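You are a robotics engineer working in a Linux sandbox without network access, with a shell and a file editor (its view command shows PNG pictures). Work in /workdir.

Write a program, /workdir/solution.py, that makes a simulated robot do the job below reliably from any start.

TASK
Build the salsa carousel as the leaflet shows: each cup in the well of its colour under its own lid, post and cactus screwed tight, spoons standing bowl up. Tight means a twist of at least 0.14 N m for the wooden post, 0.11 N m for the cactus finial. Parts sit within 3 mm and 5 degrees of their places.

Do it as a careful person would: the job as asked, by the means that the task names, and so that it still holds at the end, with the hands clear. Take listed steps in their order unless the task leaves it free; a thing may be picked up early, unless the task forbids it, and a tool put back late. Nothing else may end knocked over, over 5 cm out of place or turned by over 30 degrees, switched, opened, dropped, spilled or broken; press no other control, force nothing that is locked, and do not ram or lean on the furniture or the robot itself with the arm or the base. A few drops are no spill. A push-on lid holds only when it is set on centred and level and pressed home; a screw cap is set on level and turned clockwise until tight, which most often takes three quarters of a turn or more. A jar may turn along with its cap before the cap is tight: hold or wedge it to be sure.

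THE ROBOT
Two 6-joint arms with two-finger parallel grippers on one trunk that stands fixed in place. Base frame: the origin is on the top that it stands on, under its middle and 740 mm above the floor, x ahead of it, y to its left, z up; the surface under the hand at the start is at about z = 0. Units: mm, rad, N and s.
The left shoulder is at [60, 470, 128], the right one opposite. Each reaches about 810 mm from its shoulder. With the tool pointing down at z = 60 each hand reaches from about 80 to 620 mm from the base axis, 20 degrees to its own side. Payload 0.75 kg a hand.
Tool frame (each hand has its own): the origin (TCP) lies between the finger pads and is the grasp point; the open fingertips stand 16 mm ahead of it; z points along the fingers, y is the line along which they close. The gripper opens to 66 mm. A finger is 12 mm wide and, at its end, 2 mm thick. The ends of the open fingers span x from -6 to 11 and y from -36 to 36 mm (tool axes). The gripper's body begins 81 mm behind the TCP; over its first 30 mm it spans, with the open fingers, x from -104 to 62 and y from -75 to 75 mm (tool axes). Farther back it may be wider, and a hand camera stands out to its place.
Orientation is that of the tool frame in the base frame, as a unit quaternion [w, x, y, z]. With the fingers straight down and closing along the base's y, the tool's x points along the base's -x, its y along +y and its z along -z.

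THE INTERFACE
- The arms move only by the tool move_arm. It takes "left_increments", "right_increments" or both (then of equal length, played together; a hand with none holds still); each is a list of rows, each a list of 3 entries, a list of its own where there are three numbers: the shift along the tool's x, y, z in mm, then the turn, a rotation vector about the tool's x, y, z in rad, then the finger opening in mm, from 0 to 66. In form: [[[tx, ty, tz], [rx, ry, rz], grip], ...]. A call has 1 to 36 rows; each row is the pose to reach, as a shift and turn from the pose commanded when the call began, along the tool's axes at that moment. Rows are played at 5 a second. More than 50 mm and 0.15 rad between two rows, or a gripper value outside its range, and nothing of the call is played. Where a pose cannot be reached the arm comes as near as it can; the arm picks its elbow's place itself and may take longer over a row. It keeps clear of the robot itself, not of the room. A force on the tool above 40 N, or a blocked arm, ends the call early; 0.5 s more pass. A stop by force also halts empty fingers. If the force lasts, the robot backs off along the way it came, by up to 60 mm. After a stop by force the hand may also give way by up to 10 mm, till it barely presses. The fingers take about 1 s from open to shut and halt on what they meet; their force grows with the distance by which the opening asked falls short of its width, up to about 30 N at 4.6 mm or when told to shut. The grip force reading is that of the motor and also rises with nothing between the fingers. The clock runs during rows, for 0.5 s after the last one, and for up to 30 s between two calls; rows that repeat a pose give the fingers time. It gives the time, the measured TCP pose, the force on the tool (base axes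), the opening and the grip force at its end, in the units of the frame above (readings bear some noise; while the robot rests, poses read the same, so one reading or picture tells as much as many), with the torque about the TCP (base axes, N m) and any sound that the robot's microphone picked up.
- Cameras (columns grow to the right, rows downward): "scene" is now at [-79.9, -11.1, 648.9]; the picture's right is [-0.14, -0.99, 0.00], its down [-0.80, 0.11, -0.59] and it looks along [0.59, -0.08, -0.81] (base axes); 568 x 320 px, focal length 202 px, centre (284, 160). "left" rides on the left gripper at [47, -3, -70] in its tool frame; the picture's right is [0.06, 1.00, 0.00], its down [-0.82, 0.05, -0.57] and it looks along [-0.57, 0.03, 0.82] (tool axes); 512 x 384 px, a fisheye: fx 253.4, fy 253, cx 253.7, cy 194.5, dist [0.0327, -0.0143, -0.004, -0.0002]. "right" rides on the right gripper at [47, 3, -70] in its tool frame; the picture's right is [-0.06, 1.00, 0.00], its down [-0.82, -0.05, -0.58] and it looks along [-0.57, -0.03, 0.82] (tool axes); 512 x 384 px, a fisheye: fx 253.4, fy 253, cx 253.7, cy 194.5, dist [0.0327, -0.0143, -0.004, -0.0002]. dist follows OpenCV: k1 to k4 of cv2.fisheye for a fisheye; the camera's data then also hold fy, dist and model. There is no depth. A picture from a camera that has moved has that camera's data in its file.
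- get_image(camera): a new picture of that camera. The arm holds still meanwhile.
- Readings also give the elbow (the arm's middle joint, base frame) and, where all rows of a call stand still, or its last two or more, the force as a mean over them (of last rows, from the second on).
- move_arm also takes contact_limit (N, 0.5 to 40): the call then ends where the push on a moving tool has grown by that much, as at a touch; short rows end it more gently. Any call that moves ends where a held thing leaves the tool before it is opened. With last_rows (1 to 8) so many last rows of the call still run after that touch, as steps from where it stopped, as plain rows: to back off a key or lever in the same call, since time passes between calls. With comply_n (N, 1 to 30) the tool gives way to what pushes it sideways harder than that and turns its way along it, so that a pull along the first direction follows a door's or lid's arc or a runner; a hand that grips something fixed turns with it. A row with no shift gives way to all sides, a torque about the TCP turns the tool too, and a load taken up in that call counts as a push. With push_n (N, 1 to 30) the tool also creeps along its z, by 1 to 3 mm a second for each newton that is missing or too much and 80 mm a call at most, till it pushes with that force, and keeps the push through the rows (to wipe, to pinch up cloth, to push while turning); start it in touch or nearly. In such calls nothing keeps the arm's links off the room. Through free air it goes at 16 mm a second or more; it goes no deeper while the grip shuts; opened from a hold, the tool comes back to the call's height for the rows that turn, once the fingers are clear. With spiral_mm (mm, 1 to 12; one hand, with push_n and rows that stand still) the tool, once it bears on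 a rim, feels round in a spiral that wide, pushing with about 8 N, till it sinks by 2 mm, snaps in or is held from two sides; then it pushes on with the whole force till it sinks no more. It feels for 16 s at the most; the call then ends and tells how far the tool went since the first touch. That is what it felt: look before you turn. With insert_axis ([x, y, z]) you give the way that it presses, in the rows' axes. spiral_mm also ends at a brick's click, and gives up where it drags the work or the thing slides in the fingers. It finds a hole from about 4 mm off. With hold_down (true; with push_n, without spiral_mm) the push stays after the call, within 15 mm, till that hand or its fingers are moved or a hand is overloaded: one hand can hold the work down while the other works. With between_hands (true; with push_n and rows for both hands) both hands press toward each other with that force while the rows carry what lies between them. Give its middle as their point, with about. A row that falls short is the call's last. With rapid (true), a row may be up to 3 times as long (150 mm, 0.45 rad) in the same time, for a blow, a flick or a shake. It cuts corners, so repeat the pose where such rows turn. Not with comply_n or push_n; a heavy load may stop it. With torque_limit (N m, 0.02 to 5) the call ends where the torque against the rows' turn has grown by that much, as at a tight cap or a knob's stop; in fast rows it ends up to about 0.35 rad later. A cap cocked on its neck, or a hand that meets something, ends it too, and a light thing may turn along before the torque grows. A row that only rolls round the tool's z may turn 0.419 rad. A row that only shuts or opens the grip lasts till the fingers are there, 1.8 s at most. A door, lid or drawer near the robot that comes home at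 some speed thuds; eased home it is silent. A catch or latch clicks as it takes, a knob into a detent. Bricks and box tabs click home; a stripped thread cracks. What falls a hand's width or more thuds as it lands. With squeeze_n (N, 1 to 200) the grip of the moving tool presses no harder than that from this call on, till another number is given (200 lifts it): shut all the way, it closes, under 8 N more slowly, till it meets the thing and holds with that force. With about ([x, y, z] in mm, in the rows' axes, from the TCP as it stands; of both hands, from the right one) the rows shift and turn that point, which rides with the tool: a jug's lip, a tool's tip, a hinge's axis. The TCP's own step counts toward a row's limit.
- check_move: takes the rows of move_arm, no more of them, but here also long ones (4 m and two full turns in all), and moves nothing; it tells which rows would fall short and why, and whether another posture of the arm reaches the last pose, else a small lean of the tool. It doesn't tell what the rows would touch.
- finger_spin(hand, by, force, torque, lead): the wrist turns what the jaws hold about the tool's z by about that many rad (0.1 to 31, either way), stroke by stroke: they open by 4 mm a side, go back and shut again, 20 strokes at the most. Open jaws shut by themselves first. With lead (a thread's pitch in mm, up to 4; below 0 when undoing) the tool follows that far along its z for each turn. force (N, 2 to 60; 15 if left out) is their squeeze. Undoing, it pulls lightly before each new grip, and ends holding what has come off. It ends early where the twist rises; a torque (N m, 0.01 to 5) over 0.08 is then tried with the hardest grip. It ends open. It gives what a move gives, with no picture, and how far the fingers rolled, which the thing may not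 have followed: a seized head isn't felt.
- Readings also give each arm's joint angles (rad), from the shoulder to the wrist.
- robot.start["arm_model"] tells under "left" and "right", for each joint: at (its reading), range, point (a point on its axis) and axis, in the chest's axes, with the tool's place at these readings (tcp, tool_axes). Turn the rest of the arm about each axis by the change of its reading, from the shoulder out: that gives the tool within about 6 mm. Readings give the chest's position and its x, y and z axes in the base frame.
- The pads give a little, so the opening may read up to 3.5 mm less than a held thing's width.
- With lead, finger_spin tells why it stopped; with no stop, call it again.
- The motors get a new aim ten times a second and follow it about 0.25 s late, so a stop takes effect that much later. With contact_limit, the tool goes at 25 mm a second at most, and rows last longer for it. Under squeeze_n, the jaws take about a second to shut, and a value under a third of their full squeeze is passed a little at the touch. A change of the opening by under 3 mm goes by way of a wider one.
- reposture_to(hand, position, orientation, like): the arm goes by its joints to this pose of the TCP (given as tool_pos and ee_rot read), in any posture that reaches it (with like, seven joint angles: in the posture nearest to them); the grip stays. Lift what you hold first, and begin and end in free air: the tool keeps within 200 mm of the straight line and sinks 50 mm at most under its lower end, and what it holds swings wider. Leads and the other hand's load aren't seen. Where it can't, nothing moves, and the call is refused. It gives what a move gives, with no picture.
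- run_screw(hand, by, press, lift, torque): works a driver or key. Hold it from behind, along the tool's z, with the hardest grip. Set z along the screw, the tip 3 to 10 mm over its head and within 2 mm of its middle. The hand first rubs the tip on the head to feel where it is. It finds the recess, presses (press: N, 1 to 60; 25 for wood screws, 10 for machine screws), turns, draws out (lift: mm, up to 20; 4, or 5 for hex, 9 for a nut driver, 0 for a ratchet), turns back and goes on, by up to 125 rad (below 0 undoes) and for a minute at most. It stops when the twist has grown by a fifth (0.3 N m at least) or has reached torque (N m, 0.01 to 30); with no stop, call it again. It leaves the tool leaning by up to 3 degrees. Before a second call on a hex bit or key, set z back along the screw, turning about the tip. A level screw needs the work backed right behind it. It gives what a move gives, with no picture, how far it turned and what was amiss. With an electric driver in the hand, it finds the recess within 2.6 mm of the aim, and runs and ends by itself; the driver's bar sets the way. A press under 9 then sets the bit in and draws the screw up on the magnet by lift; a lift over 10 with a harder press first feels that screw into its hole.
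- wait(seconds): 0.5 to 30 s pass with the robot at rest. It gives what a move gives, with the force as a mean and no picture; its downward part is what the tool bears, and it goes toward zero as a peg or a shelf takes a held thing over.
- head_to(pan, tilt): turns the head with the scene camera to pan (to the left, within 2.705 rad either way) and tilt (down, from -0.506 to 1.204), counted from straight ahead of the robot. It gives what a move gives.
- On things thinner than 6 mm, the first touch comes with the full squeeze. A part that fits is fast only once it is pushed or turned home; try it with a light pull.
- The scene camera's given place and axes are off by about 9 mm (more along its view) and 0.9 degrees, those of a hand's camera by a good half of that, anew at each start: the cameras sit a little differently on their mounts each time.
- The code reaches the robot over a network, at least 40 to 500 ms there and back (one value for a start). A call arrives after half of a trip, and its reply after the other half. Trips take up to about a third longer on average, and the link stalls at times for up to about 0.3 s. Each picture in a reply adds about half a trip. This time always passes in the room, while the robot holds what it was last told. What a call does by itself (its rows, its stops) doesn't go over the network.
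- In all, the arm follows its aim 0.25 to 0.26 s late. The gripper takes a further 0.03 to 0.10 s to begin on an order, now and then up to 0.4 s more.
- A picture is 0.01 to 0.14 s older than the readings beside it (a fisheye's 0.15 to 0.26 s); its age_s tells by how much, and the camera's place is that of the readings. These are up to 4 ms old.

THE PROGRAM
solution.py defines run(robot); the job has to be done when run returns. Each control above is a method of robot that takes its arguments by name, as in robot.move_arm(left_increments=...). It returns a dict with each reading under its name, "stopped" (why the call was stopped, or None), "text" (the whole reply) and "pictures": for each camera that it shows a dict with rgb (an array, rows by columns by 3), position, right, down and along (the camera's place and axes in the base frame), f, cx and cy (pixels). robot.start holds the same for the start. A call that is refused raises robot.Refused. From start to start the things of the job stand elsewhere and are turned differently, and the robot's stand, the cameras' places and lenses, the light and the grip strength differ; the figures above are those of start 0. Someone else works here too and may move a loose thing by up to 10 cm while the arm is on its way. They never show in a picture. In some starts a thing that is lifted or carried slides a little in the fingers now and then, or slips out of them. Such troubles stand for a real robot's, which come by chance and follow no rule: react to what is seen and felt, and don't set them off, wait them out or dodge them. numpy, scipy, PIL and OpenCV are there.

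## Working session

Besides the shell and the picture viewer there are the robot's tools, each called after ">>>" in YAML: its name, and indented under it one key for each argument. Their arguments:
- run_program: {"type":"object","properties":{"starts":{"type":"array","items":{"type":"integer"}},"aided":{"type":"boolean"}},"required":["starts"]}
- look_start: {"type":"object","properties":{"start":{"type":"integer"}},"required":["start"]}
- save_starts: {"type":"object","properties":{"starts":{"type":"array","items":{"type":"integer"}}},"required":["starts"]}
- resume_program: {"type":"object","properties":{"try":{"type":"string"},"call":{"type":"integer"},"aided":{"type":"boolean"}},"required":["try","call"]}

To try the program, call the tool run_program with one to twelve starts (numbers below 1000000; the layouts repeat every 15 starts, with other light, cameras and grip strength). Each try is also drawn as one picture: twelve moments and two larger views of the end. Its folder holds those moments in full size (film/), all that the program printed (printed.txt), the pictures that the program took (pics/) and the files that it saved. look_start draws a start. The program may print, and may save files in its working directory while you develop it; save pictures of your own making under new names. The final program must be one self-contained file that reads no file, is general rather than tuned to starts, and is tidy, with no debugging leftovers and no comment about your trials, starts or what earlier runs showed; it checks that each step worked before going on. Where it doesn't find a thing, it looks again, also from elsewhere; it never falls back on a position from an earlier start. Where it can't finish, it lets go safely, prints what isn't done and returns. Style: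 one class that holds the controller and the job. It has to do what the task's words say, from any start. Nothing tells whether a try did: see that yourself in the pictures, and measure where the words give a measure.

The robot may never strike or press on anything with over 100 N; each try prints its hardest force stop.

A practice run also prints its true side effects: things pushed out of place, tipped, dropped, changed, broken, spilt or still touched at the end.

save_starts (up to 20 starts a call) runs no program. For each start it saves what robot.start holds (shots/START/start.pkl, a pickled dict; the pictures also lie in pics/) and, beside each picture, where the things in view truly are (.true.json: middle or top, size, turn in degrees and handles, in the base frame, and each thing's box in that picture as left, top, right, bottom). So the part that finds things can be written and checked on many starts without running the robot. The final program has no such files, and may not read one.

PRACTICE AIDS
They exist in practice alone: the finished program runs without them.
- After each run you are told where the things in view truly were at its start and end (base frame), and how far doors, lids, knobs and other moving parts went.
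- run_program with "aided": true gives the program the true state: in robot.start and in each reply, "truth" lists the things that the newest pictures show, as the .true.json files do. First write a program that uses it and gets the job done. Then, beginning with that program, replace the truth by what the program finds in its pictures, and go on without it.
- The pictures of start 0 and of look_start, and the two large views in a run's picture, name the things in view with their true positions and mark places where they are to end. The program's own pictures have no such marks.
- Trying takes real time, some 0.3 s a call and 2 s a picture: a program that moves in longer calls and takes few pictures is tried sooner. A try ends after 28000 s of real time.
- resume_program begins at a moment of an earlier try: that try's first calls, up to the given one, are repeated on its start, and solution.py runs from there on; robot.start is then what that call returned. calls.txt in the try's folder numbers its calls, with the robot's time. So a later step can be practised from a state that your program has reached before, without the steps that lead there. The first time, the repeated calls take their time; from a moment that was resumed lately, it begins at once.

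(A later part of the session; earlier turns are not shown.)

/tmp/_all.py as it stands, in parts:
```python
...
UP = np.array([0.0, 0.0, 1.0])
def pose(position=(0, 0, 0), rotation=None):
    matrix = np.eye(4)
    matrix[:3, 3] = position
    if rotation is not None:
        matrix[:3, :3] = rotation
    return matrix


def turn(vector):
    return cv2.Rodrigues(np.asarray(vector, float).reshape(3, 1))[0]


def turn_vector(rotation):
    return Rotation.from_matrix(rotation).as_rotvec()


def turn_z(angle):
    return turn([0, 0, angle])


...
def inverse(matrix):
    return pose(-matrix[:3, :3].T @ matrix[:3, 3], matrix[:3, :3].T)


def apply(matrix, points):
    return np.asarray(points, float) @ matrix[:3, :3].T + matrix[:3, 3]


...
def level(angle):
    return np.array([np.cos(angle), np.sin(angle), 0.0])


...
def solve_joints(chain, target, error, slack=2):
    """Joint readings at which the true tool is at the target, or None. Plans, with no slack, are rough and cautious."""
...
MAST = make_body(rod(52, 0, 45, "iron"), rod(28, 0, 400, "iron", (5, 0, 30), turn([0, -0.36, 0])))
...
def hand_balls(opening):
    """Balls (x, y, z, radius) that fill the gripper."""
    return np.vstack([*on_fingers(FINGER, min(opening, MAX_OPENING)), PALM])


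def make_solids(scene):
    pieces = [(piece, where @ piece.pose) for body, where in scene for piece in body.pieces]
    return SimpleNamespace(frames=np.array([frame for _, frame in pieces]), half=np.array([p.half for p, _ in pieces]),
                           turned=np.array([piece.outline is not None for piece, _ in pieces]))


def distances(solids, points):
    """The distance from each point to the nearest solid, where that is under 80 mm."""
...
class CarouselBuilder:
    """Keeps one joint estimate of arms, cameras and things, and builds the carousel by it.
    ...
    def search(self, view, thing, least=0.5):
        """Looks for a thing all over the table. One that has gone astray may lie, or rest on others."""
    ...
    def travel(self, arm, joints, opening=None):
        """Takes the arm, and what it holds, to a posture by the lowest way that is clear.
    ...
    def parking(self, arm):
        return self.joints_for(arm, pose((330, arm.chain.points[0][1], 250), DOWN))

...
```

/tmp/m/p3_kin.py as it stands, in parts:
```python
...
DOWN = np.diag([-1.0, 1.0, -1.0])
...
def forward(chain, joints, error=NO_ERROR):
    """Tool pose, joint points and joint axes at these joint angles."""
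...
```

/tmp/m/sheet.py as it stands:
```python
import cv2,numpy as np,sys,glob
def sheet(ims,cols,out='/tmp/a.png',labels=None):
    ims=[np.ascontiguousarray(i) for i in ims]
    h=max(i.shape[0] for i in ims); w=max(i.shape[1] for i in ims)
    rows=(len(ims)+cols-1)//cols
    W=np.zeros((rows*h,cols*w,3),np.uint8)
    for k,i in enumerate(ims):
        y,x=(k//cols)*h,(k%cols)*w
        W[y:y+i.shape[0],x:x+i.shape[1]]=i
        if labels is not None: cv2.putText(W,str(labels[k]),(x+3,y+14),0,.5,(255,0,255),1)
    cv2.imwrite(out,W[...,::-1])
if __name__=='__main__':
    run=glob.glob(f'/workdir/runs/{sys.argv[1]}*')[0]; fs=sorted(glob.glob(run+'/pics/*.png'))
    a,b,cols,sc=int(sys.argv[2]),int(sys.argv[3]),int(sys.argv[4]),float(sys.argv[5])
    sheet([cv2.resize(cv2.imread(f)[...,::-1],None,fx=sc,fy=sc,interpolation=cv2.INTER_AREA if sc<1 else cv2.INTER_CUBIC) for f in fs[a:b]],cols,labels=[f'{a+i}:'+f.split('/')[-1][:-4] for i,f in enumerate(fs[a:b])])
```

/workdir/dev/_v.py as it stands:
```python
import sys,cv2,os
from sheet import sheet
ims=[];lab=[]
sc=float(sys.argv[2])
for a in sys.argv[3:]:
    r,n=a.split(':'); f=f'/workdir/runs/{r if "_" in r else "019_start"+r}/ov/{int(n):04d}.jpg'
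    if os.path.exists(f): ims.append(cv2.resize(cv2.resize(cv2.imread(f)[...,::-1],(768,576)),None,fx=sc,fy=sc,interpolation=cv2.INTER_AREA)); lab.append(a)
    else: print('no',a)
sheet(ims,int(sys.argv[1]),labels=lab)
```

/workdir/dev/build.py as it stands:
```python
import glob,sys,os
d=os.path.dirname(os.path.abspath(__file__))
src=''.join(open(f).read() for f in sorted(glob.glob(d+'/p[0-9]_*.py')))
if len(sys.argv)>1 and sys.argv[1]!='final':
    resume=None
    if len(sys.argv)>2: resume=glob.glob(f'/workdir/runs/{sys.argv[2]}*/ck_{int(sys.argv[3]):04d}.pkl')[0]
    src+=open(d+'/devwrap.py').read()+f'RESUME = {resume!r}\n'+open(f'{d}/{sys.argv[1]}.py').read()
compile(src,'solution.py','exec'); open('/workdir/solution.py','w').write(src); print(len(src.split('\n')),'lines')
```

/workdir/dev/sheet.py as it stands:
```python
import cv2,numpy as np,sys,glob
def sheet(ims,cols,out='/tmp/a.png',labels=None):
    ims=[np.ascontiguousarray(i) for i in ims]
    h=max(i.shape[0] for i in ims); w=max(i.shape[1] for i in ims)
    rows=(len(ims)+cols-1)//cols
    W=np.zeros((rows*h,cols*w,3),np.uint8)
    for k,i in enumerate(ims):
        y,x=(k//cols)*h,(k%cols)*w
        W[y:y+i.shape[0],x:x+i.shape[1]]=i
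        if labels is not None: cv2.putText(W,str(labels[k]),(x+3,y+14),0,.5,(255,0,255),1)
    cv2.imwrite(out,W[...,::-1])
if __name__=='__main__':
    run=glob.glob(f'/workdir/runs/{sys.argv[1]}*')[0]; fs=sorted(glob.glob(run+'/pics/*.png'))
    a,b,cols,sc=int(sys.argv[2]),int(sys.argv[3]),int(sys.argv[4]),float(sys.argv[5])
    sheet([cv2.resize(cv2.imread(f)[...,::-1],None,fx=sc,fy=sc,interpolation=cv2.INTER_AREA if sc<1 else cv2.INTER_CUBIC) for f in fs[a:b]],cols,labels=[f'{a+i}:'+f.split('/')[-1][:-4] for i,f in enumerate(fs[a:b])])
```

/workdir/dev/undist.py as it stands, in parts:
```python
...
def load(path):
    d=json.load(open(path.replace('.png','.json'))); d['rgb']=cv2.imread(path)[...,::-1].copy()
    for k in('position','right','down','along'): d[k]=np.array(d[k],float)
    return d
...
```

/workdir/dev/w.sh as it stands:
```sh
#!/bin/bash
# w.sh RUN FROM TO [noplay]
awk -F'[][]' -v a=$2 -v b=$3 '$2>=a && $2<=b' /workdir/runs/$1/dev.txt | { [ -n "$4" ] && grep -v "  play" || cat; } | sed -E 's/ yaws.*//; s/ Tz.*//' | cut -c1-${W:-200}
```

View /tmp/a.png

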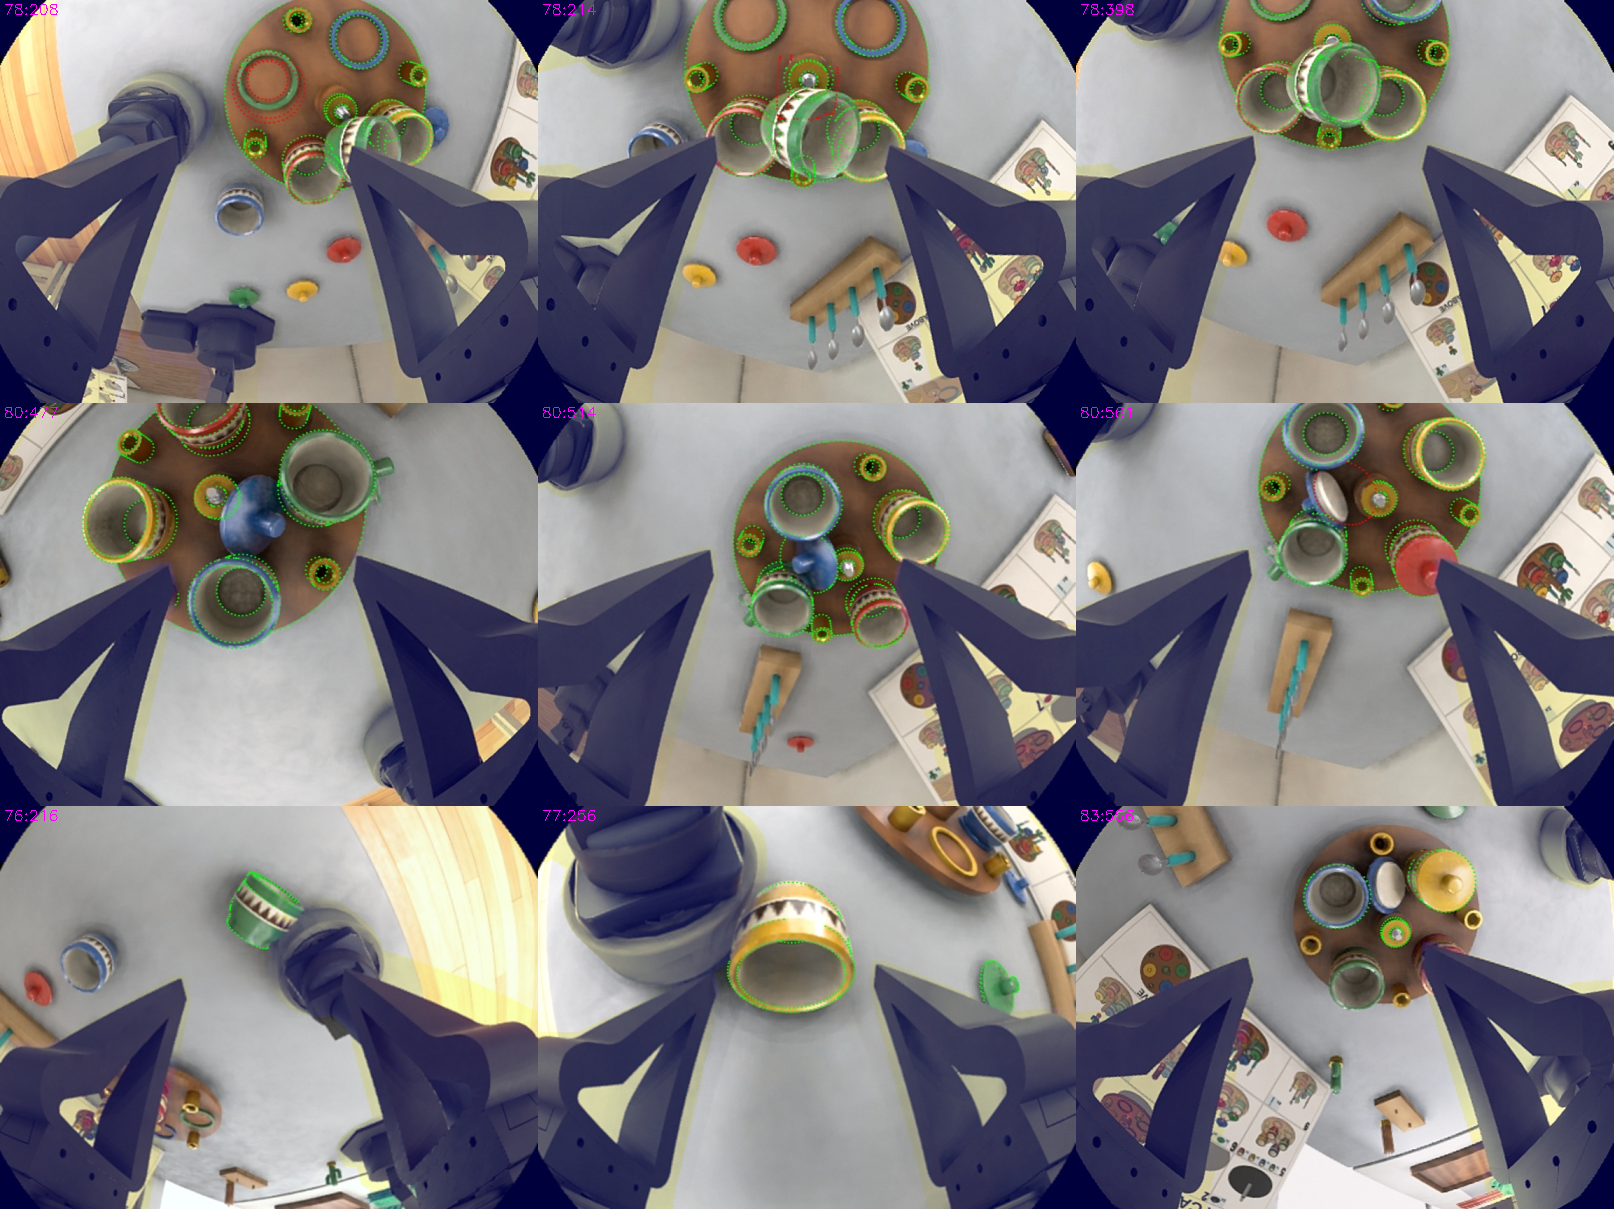

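```bash
cd /workdir/dev; W=210 ./w.sh 019_start79 221 266 noplay | grep -v SITS | sed -E 's/(turntable|collar|(red|green|yellow) (cup|lid)|blue lid|rack|[a-z]+ spoon):[0-9.\/!]+ //g' | head -50;  W=210 ./w.sh 019_start79 365 404 noplay | grep -v SITS | sed -E 's/(turntable|collar|(red|green|yellow) (cup|lid)|blue lid|rack|[a-z]+ spoon):[0-9.\/!]+ //g' | head -36; W=250 ./w.sh 019_start82 200 215 | cut -c1-220; python3 _v.py 3 0.7 79:260 79:262 79:372 79:386 79:402 86:384 86:402 82:206 82:208
```

```text
[221] truth blue cup ([479.0, -219.0, 29.0], 68)
[221] LOSE blue cup
[225] search right blue cup True [ 476.5 -179.2   27.5] 0.0
[227] look right ['blue cup'] False FAIL:blue cup  blue cup err [-2.5 16.8 -1.5] tilt 68/90.0
[227] truth blue cup ([479.0, -219.0, 29.0], 68)
[227] LOSE blue cup
[227] search right blue cup True [ 479.9 -198.7   27.5] 0.0
[229] look right ['blue cup'] True blue cup:0.51/0.5/1.3 FAIL:  blue cup err [-2.3 -3.6 -0.6]
[229] INSPECT
[231] look right ['red cup'] True FAIL:  red cup err [-3.   6.5  0.2] tilt 0/0.1
[231] PLAN blue cup None cpu 0.1
[231] CRANK -162
[231] PLAN turntable ('right', 1.9, 0) cpu 0.7
[233] look right ['turntable'] True FAIL:  turntable err [-4.   6.7  0. ] tilt 
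[235] look right ['turntable'] True FAIL:  turntable err [-4.   6.7  0. ] tilt 
[239] look right ['turntable'] True FAIL:  turntable err [-3.9  6.7  0.1] tilt 0/0.1
[244] look right ['turntable'] True FAIL:  turntable err [-3.2  7.3  0. ] tilt 0/0.1
[244] PLAN blue cup None cpu 0.2
[244] CRANK -63
[244] PLAN turntable ('right', 1.4, 0) cpu 0.3
[246] look right ['turntable'] True FAIL:blue cup  turntable err [-3.3  7.4  0. ] tilt 0/0.1
[248] look right ['turntable'] True FAIL:  turntable err [-3.3  7.3 -0. ] tilt 0/0.1
[253] look right ['turntable'] True FAIL:  turntable err [-3.3  7.3 -0. ] tilt 0/0.1
[258] look right ['turntable'] True FAIL:  turntable err [-4.2  7.3 -0. ] tilt 0/0.2
[258] PLAN blue cup None cpu 0.3
[258] MAKE ROOM blue cup
[258] ASIDE blue cup
[258] PLAN blue cup ('right', 10.1, 96) cpu 0.6
[258] PLAN blue cup None cpu 0.8
[258] PLAN blue cup None cpu 1.0
[258] PLAN blue cup None cpu 0.9
[258] PLAN blue cup None cpu 1.0
[258] PLAN blue cup None cpu 0.9
[258] PLAN blue cup None cpu 0.8
[258] PLAN blue cup None cpu 0.8
[258] PLAN blue cup None cpu 0.9
[258] PLAN blue cup None cpu 0.9
[258] PLAN blue cup None cpu 0.9
[258] PLAN blue cup None cpu 0.9
[258] PLAN blue cup None cpu 0.8
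[258] PLAN blue cup None cpu 0.9
[258] PLAN blue cup None cpu 1.0
[258] PLAN blue cup None cpu 0.9
[258] PLAN blue cup None cpu 0.8
[258] PLAN blue cup ('right', 10.5, 108) cpu 0.9
[260] look right ['blue cup'] True blue cup:0.42/3.1/2.8 FAIL:  blue cup err [-2.8 -3.9  1.7] tilt 68/110.2
[262] look right ['blue cup'] False FAIL:blue cup  blue cup err [-2.8 -3.9  1.7] tilt 68/110.2
[262] SETBACK RuntimeError('the blue cup does not show where it was') reach_for < pick < set_aside < set_aside < fit < advance
[266] look right ['blue cup'] True blue cup:0.45/0.2/0.3 FAIL:  blue cup err [-2.9 -3.9  1.6] tilt 68/110.3
[266] PLAN blue cup None cpu 0.2
[365] look right ['turntable'] True FAIL:  turntable err [-5.5  6.7 -0.1] tilt 0/0.2
[370] look right ['turntable'] True FAIL:  turntable err [-5.3  6.7 -0.1] tilt 0/0.2
[370] PLAN blue cup None cpu 0.2
[370] MAKE ROOM blue cup
[370] ASIDE blue cup
[370] PLAN blue cup ('right', 8.6, 108) cpu 0.4
[370] PLAN blue cup None cpu 0.8
[370] PLAN blue cup None cpu 0.8
[370] PLAN blue cup None cpu 0.8
[370] PLAN blue cup None cpu 0.8
[370] PLAN blue cup None cpu 0.7
[370] PLAN blue cup None cpu 0.6
[370] PLAN blue cup None cpu 0.7
[370] PLAN blue cup None cpu 0.8
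[370] PLAN blue cup None cpu 0.7
[370] PLAN blue cup None cpu 0.6
[370] PLAN blue cup None cpu 0.7
[370] PLAN blue cup None cpu 0.7
[370] PLAN blue cup None cpu 0.7
[370] PLAN blue cup None cpu 0.6
[370] PLAN blue cup None cpu 0.6
[370] PLAN blue cup None cpu 0.8
[370] PLAN blue cup ('right', 9.1, 108) cpu 0.8
[372] look right ['blue cup'] False FAIL:blue cup  blue cup err [-3.8 -3.6  1.6] tilt 68/110.4
[372] SETBACK RuntimeError('the blue cup does not show where it was') reach_for < pick < set_aside < set_aside < fit < advance
[374] look right ['blue cup'] True blue cup:0.44/0.1/0.2 FAIL:  blue cup err [-3.8 -3.6  1.6] tilt 68/110.5
[374] PLAN blue cup None cpu 0.2
[374] MAKE ROOM blue cup
[374] ASIDE blue cup
[374] PLAN blue cup ('right', 9.2, 108) cpu 0.4
[374] PLAN blue cup None cpu 0.8
[374] PLAN blue cup None cpu 0.8
[374] PLAN blue cup None cpu 0.7
[374] PLAN blue cup None cpu 0.7
[374] PLAN blue cup None cpu 0.9
[374] PLAN blue cup None cpu 0.8
[200]   play r 4 at [128.8 -38.4  39.3] miss [ 0.   0.9  1.7  0.4 -0.   0.2] w 54.6 F [-0.8  0.6  5.6]
[200] LOWERED green cup [ 0.1  1.  -0.4] 0.2
[201]   play r 2 at [129.1 -38.4  39.3] miss [ 0.3  0.   0.   0.   0.1 -0.1] w 54.6 F [-0.3 -3.1  3.5]
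[202]   play r 0 at [129.  -38.3  38.8] miss [-0.1  0.1 -0.6  0.3 -0.   0.1] w 66.1 F [-0.5  2.1  2.8]
[203]   play r 9 at [122.7 -61.2  94.1] miss [-0.4  0.4  0.4 -0.   0.2 -0.1] w 66.1 F [ 1.   9.6 -2.6]
[204] look right ['green cup'] True turntable:0.94/0.7/0.2 green cup:0.73/2.7/2.0 yellow lid:0.98/0.9/0.5 red cup:0.84/0.7/0.4 collar:0.97/0.3/0.4 FAIL:  green cup err [-4.   3.1 -2.5] tilt 90/88.7
[204] PLAN green cup None cpu 0.9
[204] MAKE ROOM green cup
[204] PLAN green cup ('left', 6.7, 72) cpu 0.4
[204] PLAN green cup ('right', 6.5, 72) cpu 0.2
[204] PLAN green cup ('left', 6.8, 72) cpu 0.3
[204] PLAN green cup ('right', 6.5, 72) cpu 0.2
[204] ASIDE green cup
[204] PLAN green cup ('left', 6.9, 84) cpu 0.4
[204] PLAN green cup None cpu 1.5
[204] PLAN green cup None cpu 1.8
[204] PLAN green cup None cpu 1.7
[204] PLAN green cup None cpu 1.9
[204] PLAN green cup None cpu 2.2
[204] PLAN green cup None cpu 1.9
[204] PLAN green cup None cpu 1.7
[204] PLAN green cup None cpu 1.6
[204] PLAN green cup ('right', 11.8, 84) cpu 1.8
[205]   play r 9 at [119.9 -31.7 100.4] miss [-2.8  0.3  2.1  0.1  0.5  0.4] w 66.1 F [0.1 1.2 3.1]
[206] look right ['green cup'] True turntable:0.95/0.5/0.1 green cup:0.82/4.7/7.4!21 red cup:0.54/0.2/0.1 yellow lid:1.00/0.6/0.2 FAIL:  green cup err [-3.3  1.3  0.1] tilt 90/88.0
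[207]   play r 5 at [126.3 -38.4  63.1] miss [ 1.6 -0.1 -1.9 -0.4 -0.  -0.1] w 66.1 F [ 1.1 11.1 -1.5]
[208] look right ['green cup'] True turntable:0.92/0.2/0.2 green cup:0.78/0.5/1.3 red cup:0.62/0.5/0.2 yellow lid:0.98/0.3/0.3 FAIL:  green cup err [-3.2  1.2  0.2] tilt 90/88.7
[209] TEXT move_arm None ["right hand out of reach, approached as far as the arm can: row 6 (row 6: the arm would meet the robot's body; short by 4.0 mm and 0.0 rad)"]
[209] SETBACK RuntimeError('the right arm was stopped: it fell short') play < play < play < slide < home_in < reach_for
[210]   play r 0 at [126.5 -37.5  52.5] miss [-0.1 -0.1 -0.5 -0.1  0.   0. ] w 66.1 F [0.6 0.7 3.5]
[211]   play r 9 at [119.1 -41.9 105.2] miss [-0.6 -1.4 -6.9 -1.   0.1  0.5] w 66.1 F [-0.3  1.5 -6.4]
[211] PLAN green cup None cpu 1.1
[211] MAKE ROOM green cup
[211] PLAN green cup ('left', 6.5, 72) cpu 0.2
[211] PLAN green cup ('left', 6.5, 72) cpu 0.2
[211] PLAN green cup ('left', 6.9, 96) cpu 0.3
[211] PLAN green cup ('left', 6.2, 72) cpu 0.1
[211] PLAN green cup ('left', 6.8, 72) cpu 0.2
[211] PLAN green cup ('left', 6.3, 72) cpu 0.2
[211] ASIDE green cup
[211] PLAN green cup ('left', 6.8, 96) cpu 0.3
[211] PLAN green cup None cpu 1.5
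[211] PLAN green cup None cpu 1.7
[211] PLAN green cup None cpu 1.6
[211] PLAN green cup None cpu 1.6
[211] PLAN green cup None cpu 2.0
[211] PLAN green cup None cpu 1.4
[211] PLAN green cup None cpu 1.5
[211] PLAN green cup None cpu 2.0
[211] PLAN green cup ('right', 12.2, 84) cpu 2.1
[212]   play r 6 at [123.3 -34.8 101.4] miss [-1.  -2.4  0.6 -0.3 -0.  -0.6] w 66.1 F [0.4 2.  3.9]
[213] look right ['green cup'] True turntable:0.95/0.2/0.2 green cup:0.77/0.9/0.8 red cup:0.62/0.3/0.3 yellow lid:1.00/0.4/0.2 FAIL:  green cup err [-3.   1.2  0.4] tilt 90/88.5
[214]   play r 5 at [127.5 -33.8  65.1] miss [ 0.8  0.8 -0.1  0.1  0.   0.3] w 66.1 F [0.5 0.6 3.7]
[215] look right ['green cup'] True turntable:0.94/0.5/0.5 green cup:0.78/0.3/1.2 red cup:0.65/0.3/0.2 yellow lid:0.98/0.2/0.3 FAIL:  green cup err [-2.9  1.2  0.4] tilt 90/88.9
```

View /tmp/a.png

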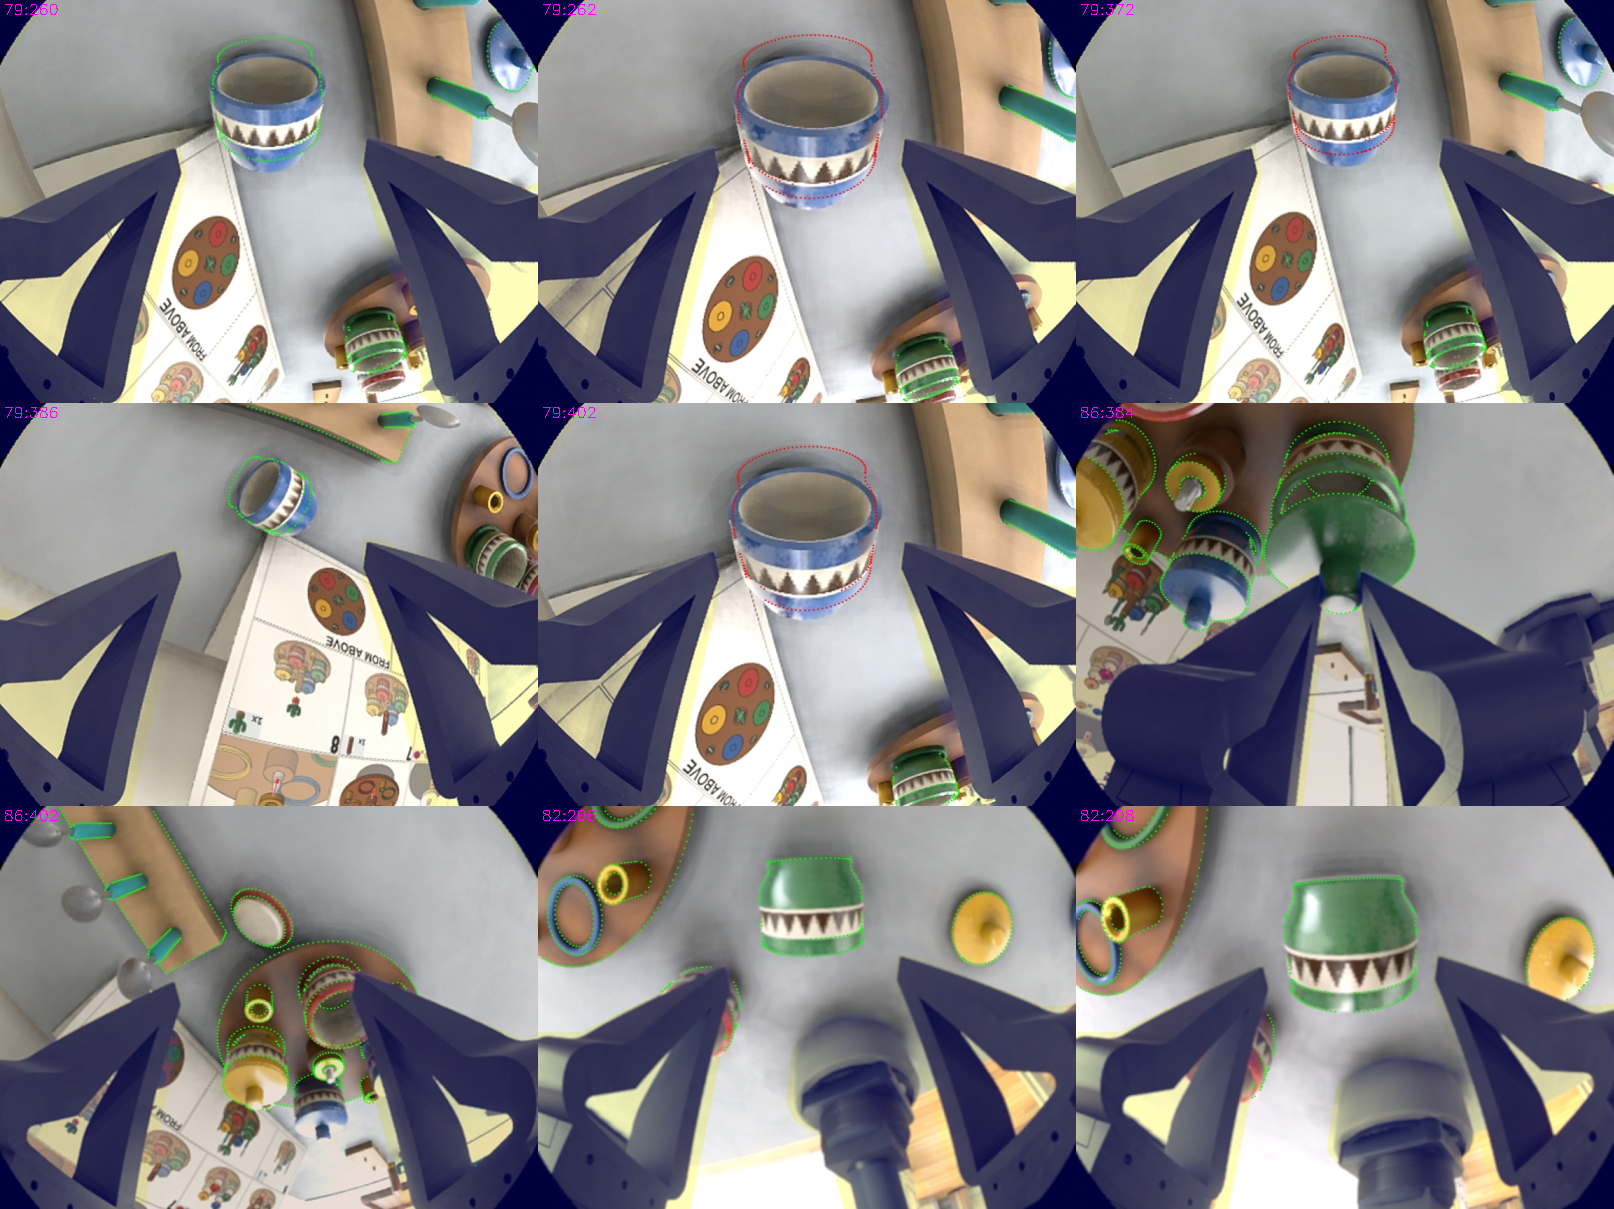

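```bash
cd /workdir/dev; sed -n 105,122p p3_kin.py; cat > s5.py <<'EOF'
def run(robot):
    b = CarouselBuilder(robot); out = []
    left, right = b.arms
    b.travel(left, b.parking(left))
    o = inverse(forward(right.chain, right.command)[0])
    for z in (25, 70, 130):
        for a in (20, -10, -45, -80):
            for yaw in (0, 60, 120, 180, 240, 300):
                for tilt in (0, 30):
                    rows, tools = [], []
                    for r in range(230, 30, -10):
                        t = pose(r * level(np.radians(a)) + z * UP, turn_z(np.radians(a + yaw)) @ turn([0, np.radians(tilt), 0]) @ DOWN); s = o @ t
                        rows.append([s[:3, 3].tolist(), turn_vector(s[:3, :3]).tolist(), 66.0]); tools.append(t)
                    try: txt = robot.check_move(right_increments=rows)['text']
                    except Exception as e: txt = 'ERR ' + str(e)
                    out.append((z, a, yaw, tilt, tools, txt))
    pickle.dump(out, open('probe.pkl', 'wb'))
    for x in out[:4] + out[30:33]: print(x[:4], x[5][:600])
EOF
python3 build.py s5
```

```text
# The gripper's shape, and clearances.

PAD = np.array([3.7, 0.0, 13.0])  # Where a thing is held: the middle of the pads, just behind their tips.
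MAX_OPENING = 66.0
FINGER_OUTLINE = [((8.7, 1.67, 16), (19.4, 25.4, -38), 22), ((-1.2, 0, 16), (-27, 7.1, -55), 26),
                  ((8.7, 0, 16), (-1.2, 0, 16), 8), ((2.3, 1.8, -2.2), (-16.2, 7, -54), 16),
                  ((2.3, 1.8, -2.2), (10.4, 5.9, -42.5), 10)]
FINGER_HULLS = [[(8.7, 0, 16), (-1.2, 0, 16), (8.7, 1.7, 16), (-30, 7.5, -63), (19.4, 25.4, -38), (19.4, 5, -38),
                 (15, 26, -63)],
                [(x, y, z) for x, z in ((20, -40), (28, -46), (31, -54), (28, -62), (22, -81), (-35, -81), (-30, -63))
                 for y in (6.5, 29)]]
FINGER = np.array([(x, y, 16 - back, 0.05 * back) for back in (0, 4, 8, 13, 19, 26, 34, 43, 54, 66, 80)
                   for x in np.linspace(-1.2 - 0.36 * back, 8.7 + (0.2 if back < 55 else 0.3) * back, 3)
                   for y in (0.1 * back, min(1.7 + 0.44 * back, 29))])
PALM = np.array([(x, y, z, 16) for x in np.linspace(-94, 52, 8) for y in np.linspace(-65, 65, 7)
                 for z in (-91, -120, -150) if z == -91 or x in (-94, 52) or abs(y) == 65]
                + [(47, 0, -76, 18), (0, 0, -190, 50)])
MAST = make_body(rod(52, 0, 45, "iron"), rod(28, 0, 400, "iron", (5, 0, 30), turn([0, -0.36, 0])))
2074 lines
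```

>>> run_program:
  starts: [1]
  aided: true

```text
start 1: the program ran to its end; ended at 38 s after 145 calls; force stops 0; side effects: none; picture: runs/020_start1/film.png
truly, at the start (base frame, mm): carousel foot middle [331.0, 73.0, 39.0], turned 169.0 degrees; glide ring middle [339.0, 501.0, 4.0], turned 4.0 degrees; brass collar middle [147.0, 114.0, 4.0], turned 0.0 degrees; wooden turntable middle [284.0, 300.0, 17.0], turned -76.0 degrees; red salsa cup middle [272.0, -307.0, 23.0], turned -168.0 degrees; red cup lid middle [333.0, -187.0, 14.0], turned 33.0 degrees; yellow salsa cup middle [139.0, -59.0, 23.0], turned -171.0 degrees; yellow cup lid middle [263.0, -458.0, 14.0], turned -168.0 degrees; blue salsa cup middle [168.0, -364.0, 23.0], turned 0.0 degrees; blue cup lid middle [312.0, -63.0, 14.0], turned -102.0 degrees; green salsa cup middle [34.0, -228.0, 23.0], turned -99.0 degrees; green cup lid middle [373.0, -401.0, 14.0], turned 157.0 degrees; salsa spoon middle [426.0, -91.0, 66.0], turned -80.0 degrees; salsa spoon middle [435.0, -140.0, 66.0], turned -80.0 degrees; salsa spoon middle [443.0, -189.0, 66.0], turned -80.0 degrees; salsa spoon middle [452.0, -238.0, 66.0], turned -80.0 degrees
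truly, at the end (base frame, mm): carousel foot middle [331.0, 73.0, 39.0], turned 169.0 degrees; glide ring middle [339.0, 501.0, 4.0], turned 4.0 degrees; brass collar middle [147.0, 114.0, 4.0], turned 0.0 degrees; wooden turntable middle [284.0, 300.0, 17.0], turned -76.0 degrees; red salsa cup middle [272.0, -307.0, 23.0], turned -168.0 degrees; red cup lid middle [333.0, -187.0, 14.0], turned 33.0 degrees; yellow salsa cup middle [139.0, -59.0, 23.0], turned -171.0 degrees; yellow cup lid middle [263.0, -458.0, 14.0], turned -168.0 degrees; blue salsa cup middle [168.0, -364.0, 23.0], turned 0.0 degrees; blue cup lid middle [312.0, -63.0, 14.0], turned -102.0 degrees; green salsa cup middle [34.0, -228.0, 23.0], turned -99.0 degrees; green cup lid middle [373.0, -401.0, 14.0], turned 157.0 degrees; salsa spoon middle [426.0, -91.0, 66.0], turned -80.0 degrees; salsa spoon middle [435.0, -140.0, 66.0], turned -80.0 degrees; salsa spoon middle [443.0, -189.0, 66.0], turned -80.0 degrees; salsa spoon middle [452.0, -238.0, 66.0], turned -80.0 degrees
(25, 20, 0, 0) right hand would fall short: row 17, 18, 19, 20 (row 17: the arm would meet the robot's body; short by 7.0 mm and 0.0 rad; no clear posture reaches the last pose from here)
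(25, 20, 0, 30) right hand would fall short: row 1, 2, 3, 4, 5, 19, 20 (row 1: joint 2 at its end (1 is at the shoulder); short by 50.0 mm and 0.087 rad; no clear posture reaches the last pose from here)
(25, 20, 60, 0) right hand would fall short: row 15, 16, 17, 18, 19, 20 (row 15: the arm would meet the robot's body; short by 9.0 mm and 0.0 rad; no clear posture reaches the last pose from here)
(25, 20, 60, 30) right hand would fall short: row 1, 2, 3, 4, 5, 6, 7, 8, 9, 10, 11, 12, 13, 14, 15, 16, 17, 18, 19, 20 (row 1: joint 5 at its end (1 is at the shoulder); short by 97.0 mm and 0.436 rad; no clear posture reaches the last pose from here)
(25, -45, 180, 0) right hand would fall short: row 12, 13, 14, 15, 16, 17, 18, 19, 20 (row 12: the arm would meet the robot's body; short by 4.0 mm and 0.0 rad; no clear posture reaches the last pose from here)
(25, -45, 180, 30) right hand would fall short: row 6, 7, 8, 9, 10, 11, 12, 13, 14, 15, 16, 17, 18, 19, 20 (row 6: the arm would meet the robot's body; short by 11.0 mm and 0.0 rad; no clear posture reaches the last pose from here)
(25, -45, 240, 0) right hand would fall short: row 1, 2, 3, 4, 5, 6, 7, 8, 9, 10, 11, 12, 13, 14, 15, 16, 17, 18, 19, 20 (row 1: joint 6 at its end (1 is at the shoulder); short by 81.0 mm and 0.925 rad; no clear posture reaches the last pose from here)
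```

```bash
cd /workdir/dev; cat > t_probe.py <<'EOF'
from lib import *
import re
ST=pickle.load(open('/workdir/shots/1/start.pkl','rb')); b=CarouselBuilder(SimpleNamespace(start=ST)); arm=b.arms[1]
out=pickle.load(open('/workdir/runs/020_start1/probe.pkl','rb')); D=[]
balls=hand_balls(66); solids=make_solids([(MAST,np.eye(4))])
for z,a,yaw,tilt,tools,txt in out:
    m=re.search(r"row (\d+): the arm would meet the robot's body; short by ([\d.]+) mm",txt)
    if m and int(m[1])>1:
        t=tools[int(m[1])-1].copy(); t[:3,3]+=float(m[2])*level(np.radians(a)); P=apply(t,balls[:,:3]); d=distances(solids,P)-balls[:,3]
        q=solve_joints(arm.chain,t,arm.error); D.append((t,q))
        print(z,a,yaw,tilt,'r',round(np.hypot(*t[:2,3])),'my gap',round(d.min()),'at',P[d.argmin()].round(),'' if q is not None else 'noik')
pickle.dump(D,open('/tmp/probe.pkl','wb'))
EOF
python3 t_probe.py
```

```text
25 20 0 0 r 77 my gap 2 at [ 28.  10. 101.] 
25 20 60 0 r 99 my gap -4 at [41. 27. 43.] 
25 20 120 0 r 99 my gap -6 at [ -5.  31. 116.] 
25 20 300 0 r 100 my gap -3 at [50.  6. 43.] 
25 20 300 30 r 92 my gap -2 at [51.  1. 41.] 
25 -10 0 0 r 76 my gap 1 at [ 29.  -5. 101.] 
25 -10 0 30 r 56 my gap 0 at [46. 25. 15.] 
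25 -10 60 0 r 100 my gap -3 at [50.  3. 43.] 
25 -10 60 30 r 93 my gap -1 at [52.  8. 41.] 
25 -10 120 0 r 101 my gap -1 at [ 48. -22.  43.] 
25 -10 120 30 r 123 my gap 1 at [54. -7. 48.] 
25 -10 180 0 r 118 my gap 4 at [ 24.  -4. 116.] 
25 -10 180 30 r 190 my gap 0 at [ 62. -11.  57.] 
25 -10 300 0 r 101 my gap -2 at [ 47. -20.  43.] 
25 -10 300 30 r 94 my gap 0 at [ 47. -25.  41.] 
25 -45 0 0 r 85 my gap 7 at [ 27. -27. 101.] 
25 -45 0 30 r 58 my gap 2 at [  7. -53.  15.] 
25 -45 60 0 r 102 my gap -6 at [  5. -23. 116.] 
25 -45 60 30 r 94 my gap 0 at [ 48. -24.  41.] 
25 -45 120 0 r 104 my gap 2 at [ 29. -48.  43.] 
25 -45 120 30 r 124 my gap 1 at [ 41. -37.  48.] 
25 -45 180 0 r 124 my gap 4 at [  6. -37. 116.] 
25 -45 180 30 r 191 my gap 1 at [ 45. -45.  57.] 
25 -80 0 0 r 90 my gap -1 at [-15. -41. 116.] noik
25 -80 60 0 r 105 my gap -14 at [ -8. -25. 116.] 
25 -80 60 30 r 96 my gap 2 at [ 26. -49.  41.] 
25 -80 120 0 r 106 my gap -1 at [  1. -34. 116.] 
25 -80 120 30 r 126 my gap 3 at [ 13. -56.  48.] 
25 -80 180 0 r 133 my gap 0 at [-15. -42. 116.] 
25 -80 180 30 r 194 my gap -2 at [-15. -41. 108.] 
25 -80 240 0 r 105 my gap -34 at [-48. -10. 175.] 
25 -80 240 30 r 127 my gap -11 at [-52. -29. 139.] 
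70 20 0 0 r 61 my gap 3 at [ 13.   5. 146.] 
70 20 60 0 r 80 my gap 1 at [  2. -13. 161.] 
70 20 120 0 r 79 my gap -13 at [-24.  24. 161.] 
70 20 300 0 r 78 my gap -9 at [ -8.  10. 161.] 
70 20 300 30 r 72 my gap 10 at [33.  8. 60.] 
70 -10 0 0 r 62 my gap 4 at [ 15.  -3. 146.] 
70 -10 60 0 r 79 my gap -6 at [ -5. -12. 161.] 
70 -10 60 30 r 70 my gap 8 at [32. -2. 60.] 
70 -10 120 0 r 80 my gap -1 at [ -0.  13. 161.] 
70 -10 120 30 r 96 my gap 5 at [  9.  29. 133.] 
70 -10 180 0 r 104 my gap 7 at [ 10.  -2. 161.] 
70 -10 180 30 r 170 my gap 7 at [ 13.  -2. 153.] 
70 -10 300 0 r 81 my gap 0 at [  1.  13. 161.] 
70 -10 300 30 r 73 my gap 11 at [ 39. -17.  56.] 
70 -45 0 0 r 64 my gap -2 at [ -7. -24. 161.] 
70 -45 60 0 r 80 my gap -12 at [-10.  -7. 161.] 
70 -45 60 30 r 73 my gap 11 at [ 36. -22.  56.] 
70 -45 120 0 r 82 my gap 2 at [  3. -11. 161.] 
70 -45 120 30 r 98 my gap 10 at [ 21.  -8. 101.] 
70 -45 180 0 r 111 my gap 3 at [ -3. -27. 161.] 
70 -45 180 30 r 172 my gap -1 at [ -4. -26. 153.] 
70 -80 60 0 r 83 my gap -14 at [-12.  -3. 161.] 
70 -80 60 30 r 75 my gap 11 at [ 18. -40.  56.] 
70 -80 120 0 r 91 my gap -3 at [-18. -33. 161.] 
70 -80 120 30 r 100 my gap 5 at [  4. -25. 154.] 
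70 -80 180 0 r 123 my gap -7 at [-38. -36. 161.] 
70 -80 180 30 r 178 my gap -15 at [-39. -29. 153.] 
70 -80 240 0 r 82 my gap -35 at [-59.  -8. 190.] 
70 -80 240 30 r 116 my gap -26 at [-54. -18. 184.] 
130 20 60 0 r 58 my gap 5 at [-15.   0. 221.] 
130 20 120 0 r 49 my gap -24 at [-52.  14. 221.] 
130 20 300 0 r 51 my gap -13 at [-34.   1. 221.] 
130 20 300 30 r 47 my gap 9 at [ 10.  -1. 120.] 
130 -10 60 0 r 52 my gap -11 at [-32.  -7. 221.] 
130 -10 60 30 r 48 my gap 9 at [ 11.   2. 120.] 
130 -10 120 0 r 55 my gap -1 at [-25.  17. 221.] 
130 -10 120 30 r 75 my gap 9 at [-12.  33. 193.] 
130 -10 180 0 r 84 my gap 9 at [-10.   2. 221.] 
130 -10 180 30 r 150 my gap 10 at [ -6.   1. 213.] 
130 -10 300 0 r 56 my gap 0 at [-24.  17. 221.] 
130 -10 300 30 r 49 my gap 9 at [ 10.  -6. 120.] 
130 -45 60 30 r 49 my gap 10 at [ 11.  -5. 120.] 
130 -45 120 0 r 68 my gap 12 at [-12. -21. 221.] 
130 -45 120 30 r 69 my gap 10 at [  2.   2. 153.] 
130 -45 180 0 r 88 my gap -4 at [-35. -26. 221.] 
130 -45 180 30 r 158 my gap 1 at [-30. -32. 213.] 
130 -80 60 0 r 54 my gap -8 at [-32. -15. 221.] 
130 -80 60 30 r 52 my gap 8 at [  6. -13. 120.] 
130 -80 120 0 r 83 my gap 5 at [-35. -39. 221.] 
130 -80 120 30 r 74 my gap 3 at [-29. -23. 235.] 
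130 -80 180 0 r 44 my gap -41 at [-65.  -3. 221.] 
130 -80 180 30 r 170 my gap -19 at [-62. -25. 213.] 
130 -80 240 0 r 72 my gap -38 at [-61.   2. 221.] 
130 -80 240 30 r 108 my gap -40 at [-72.  -4. 234.] 
```

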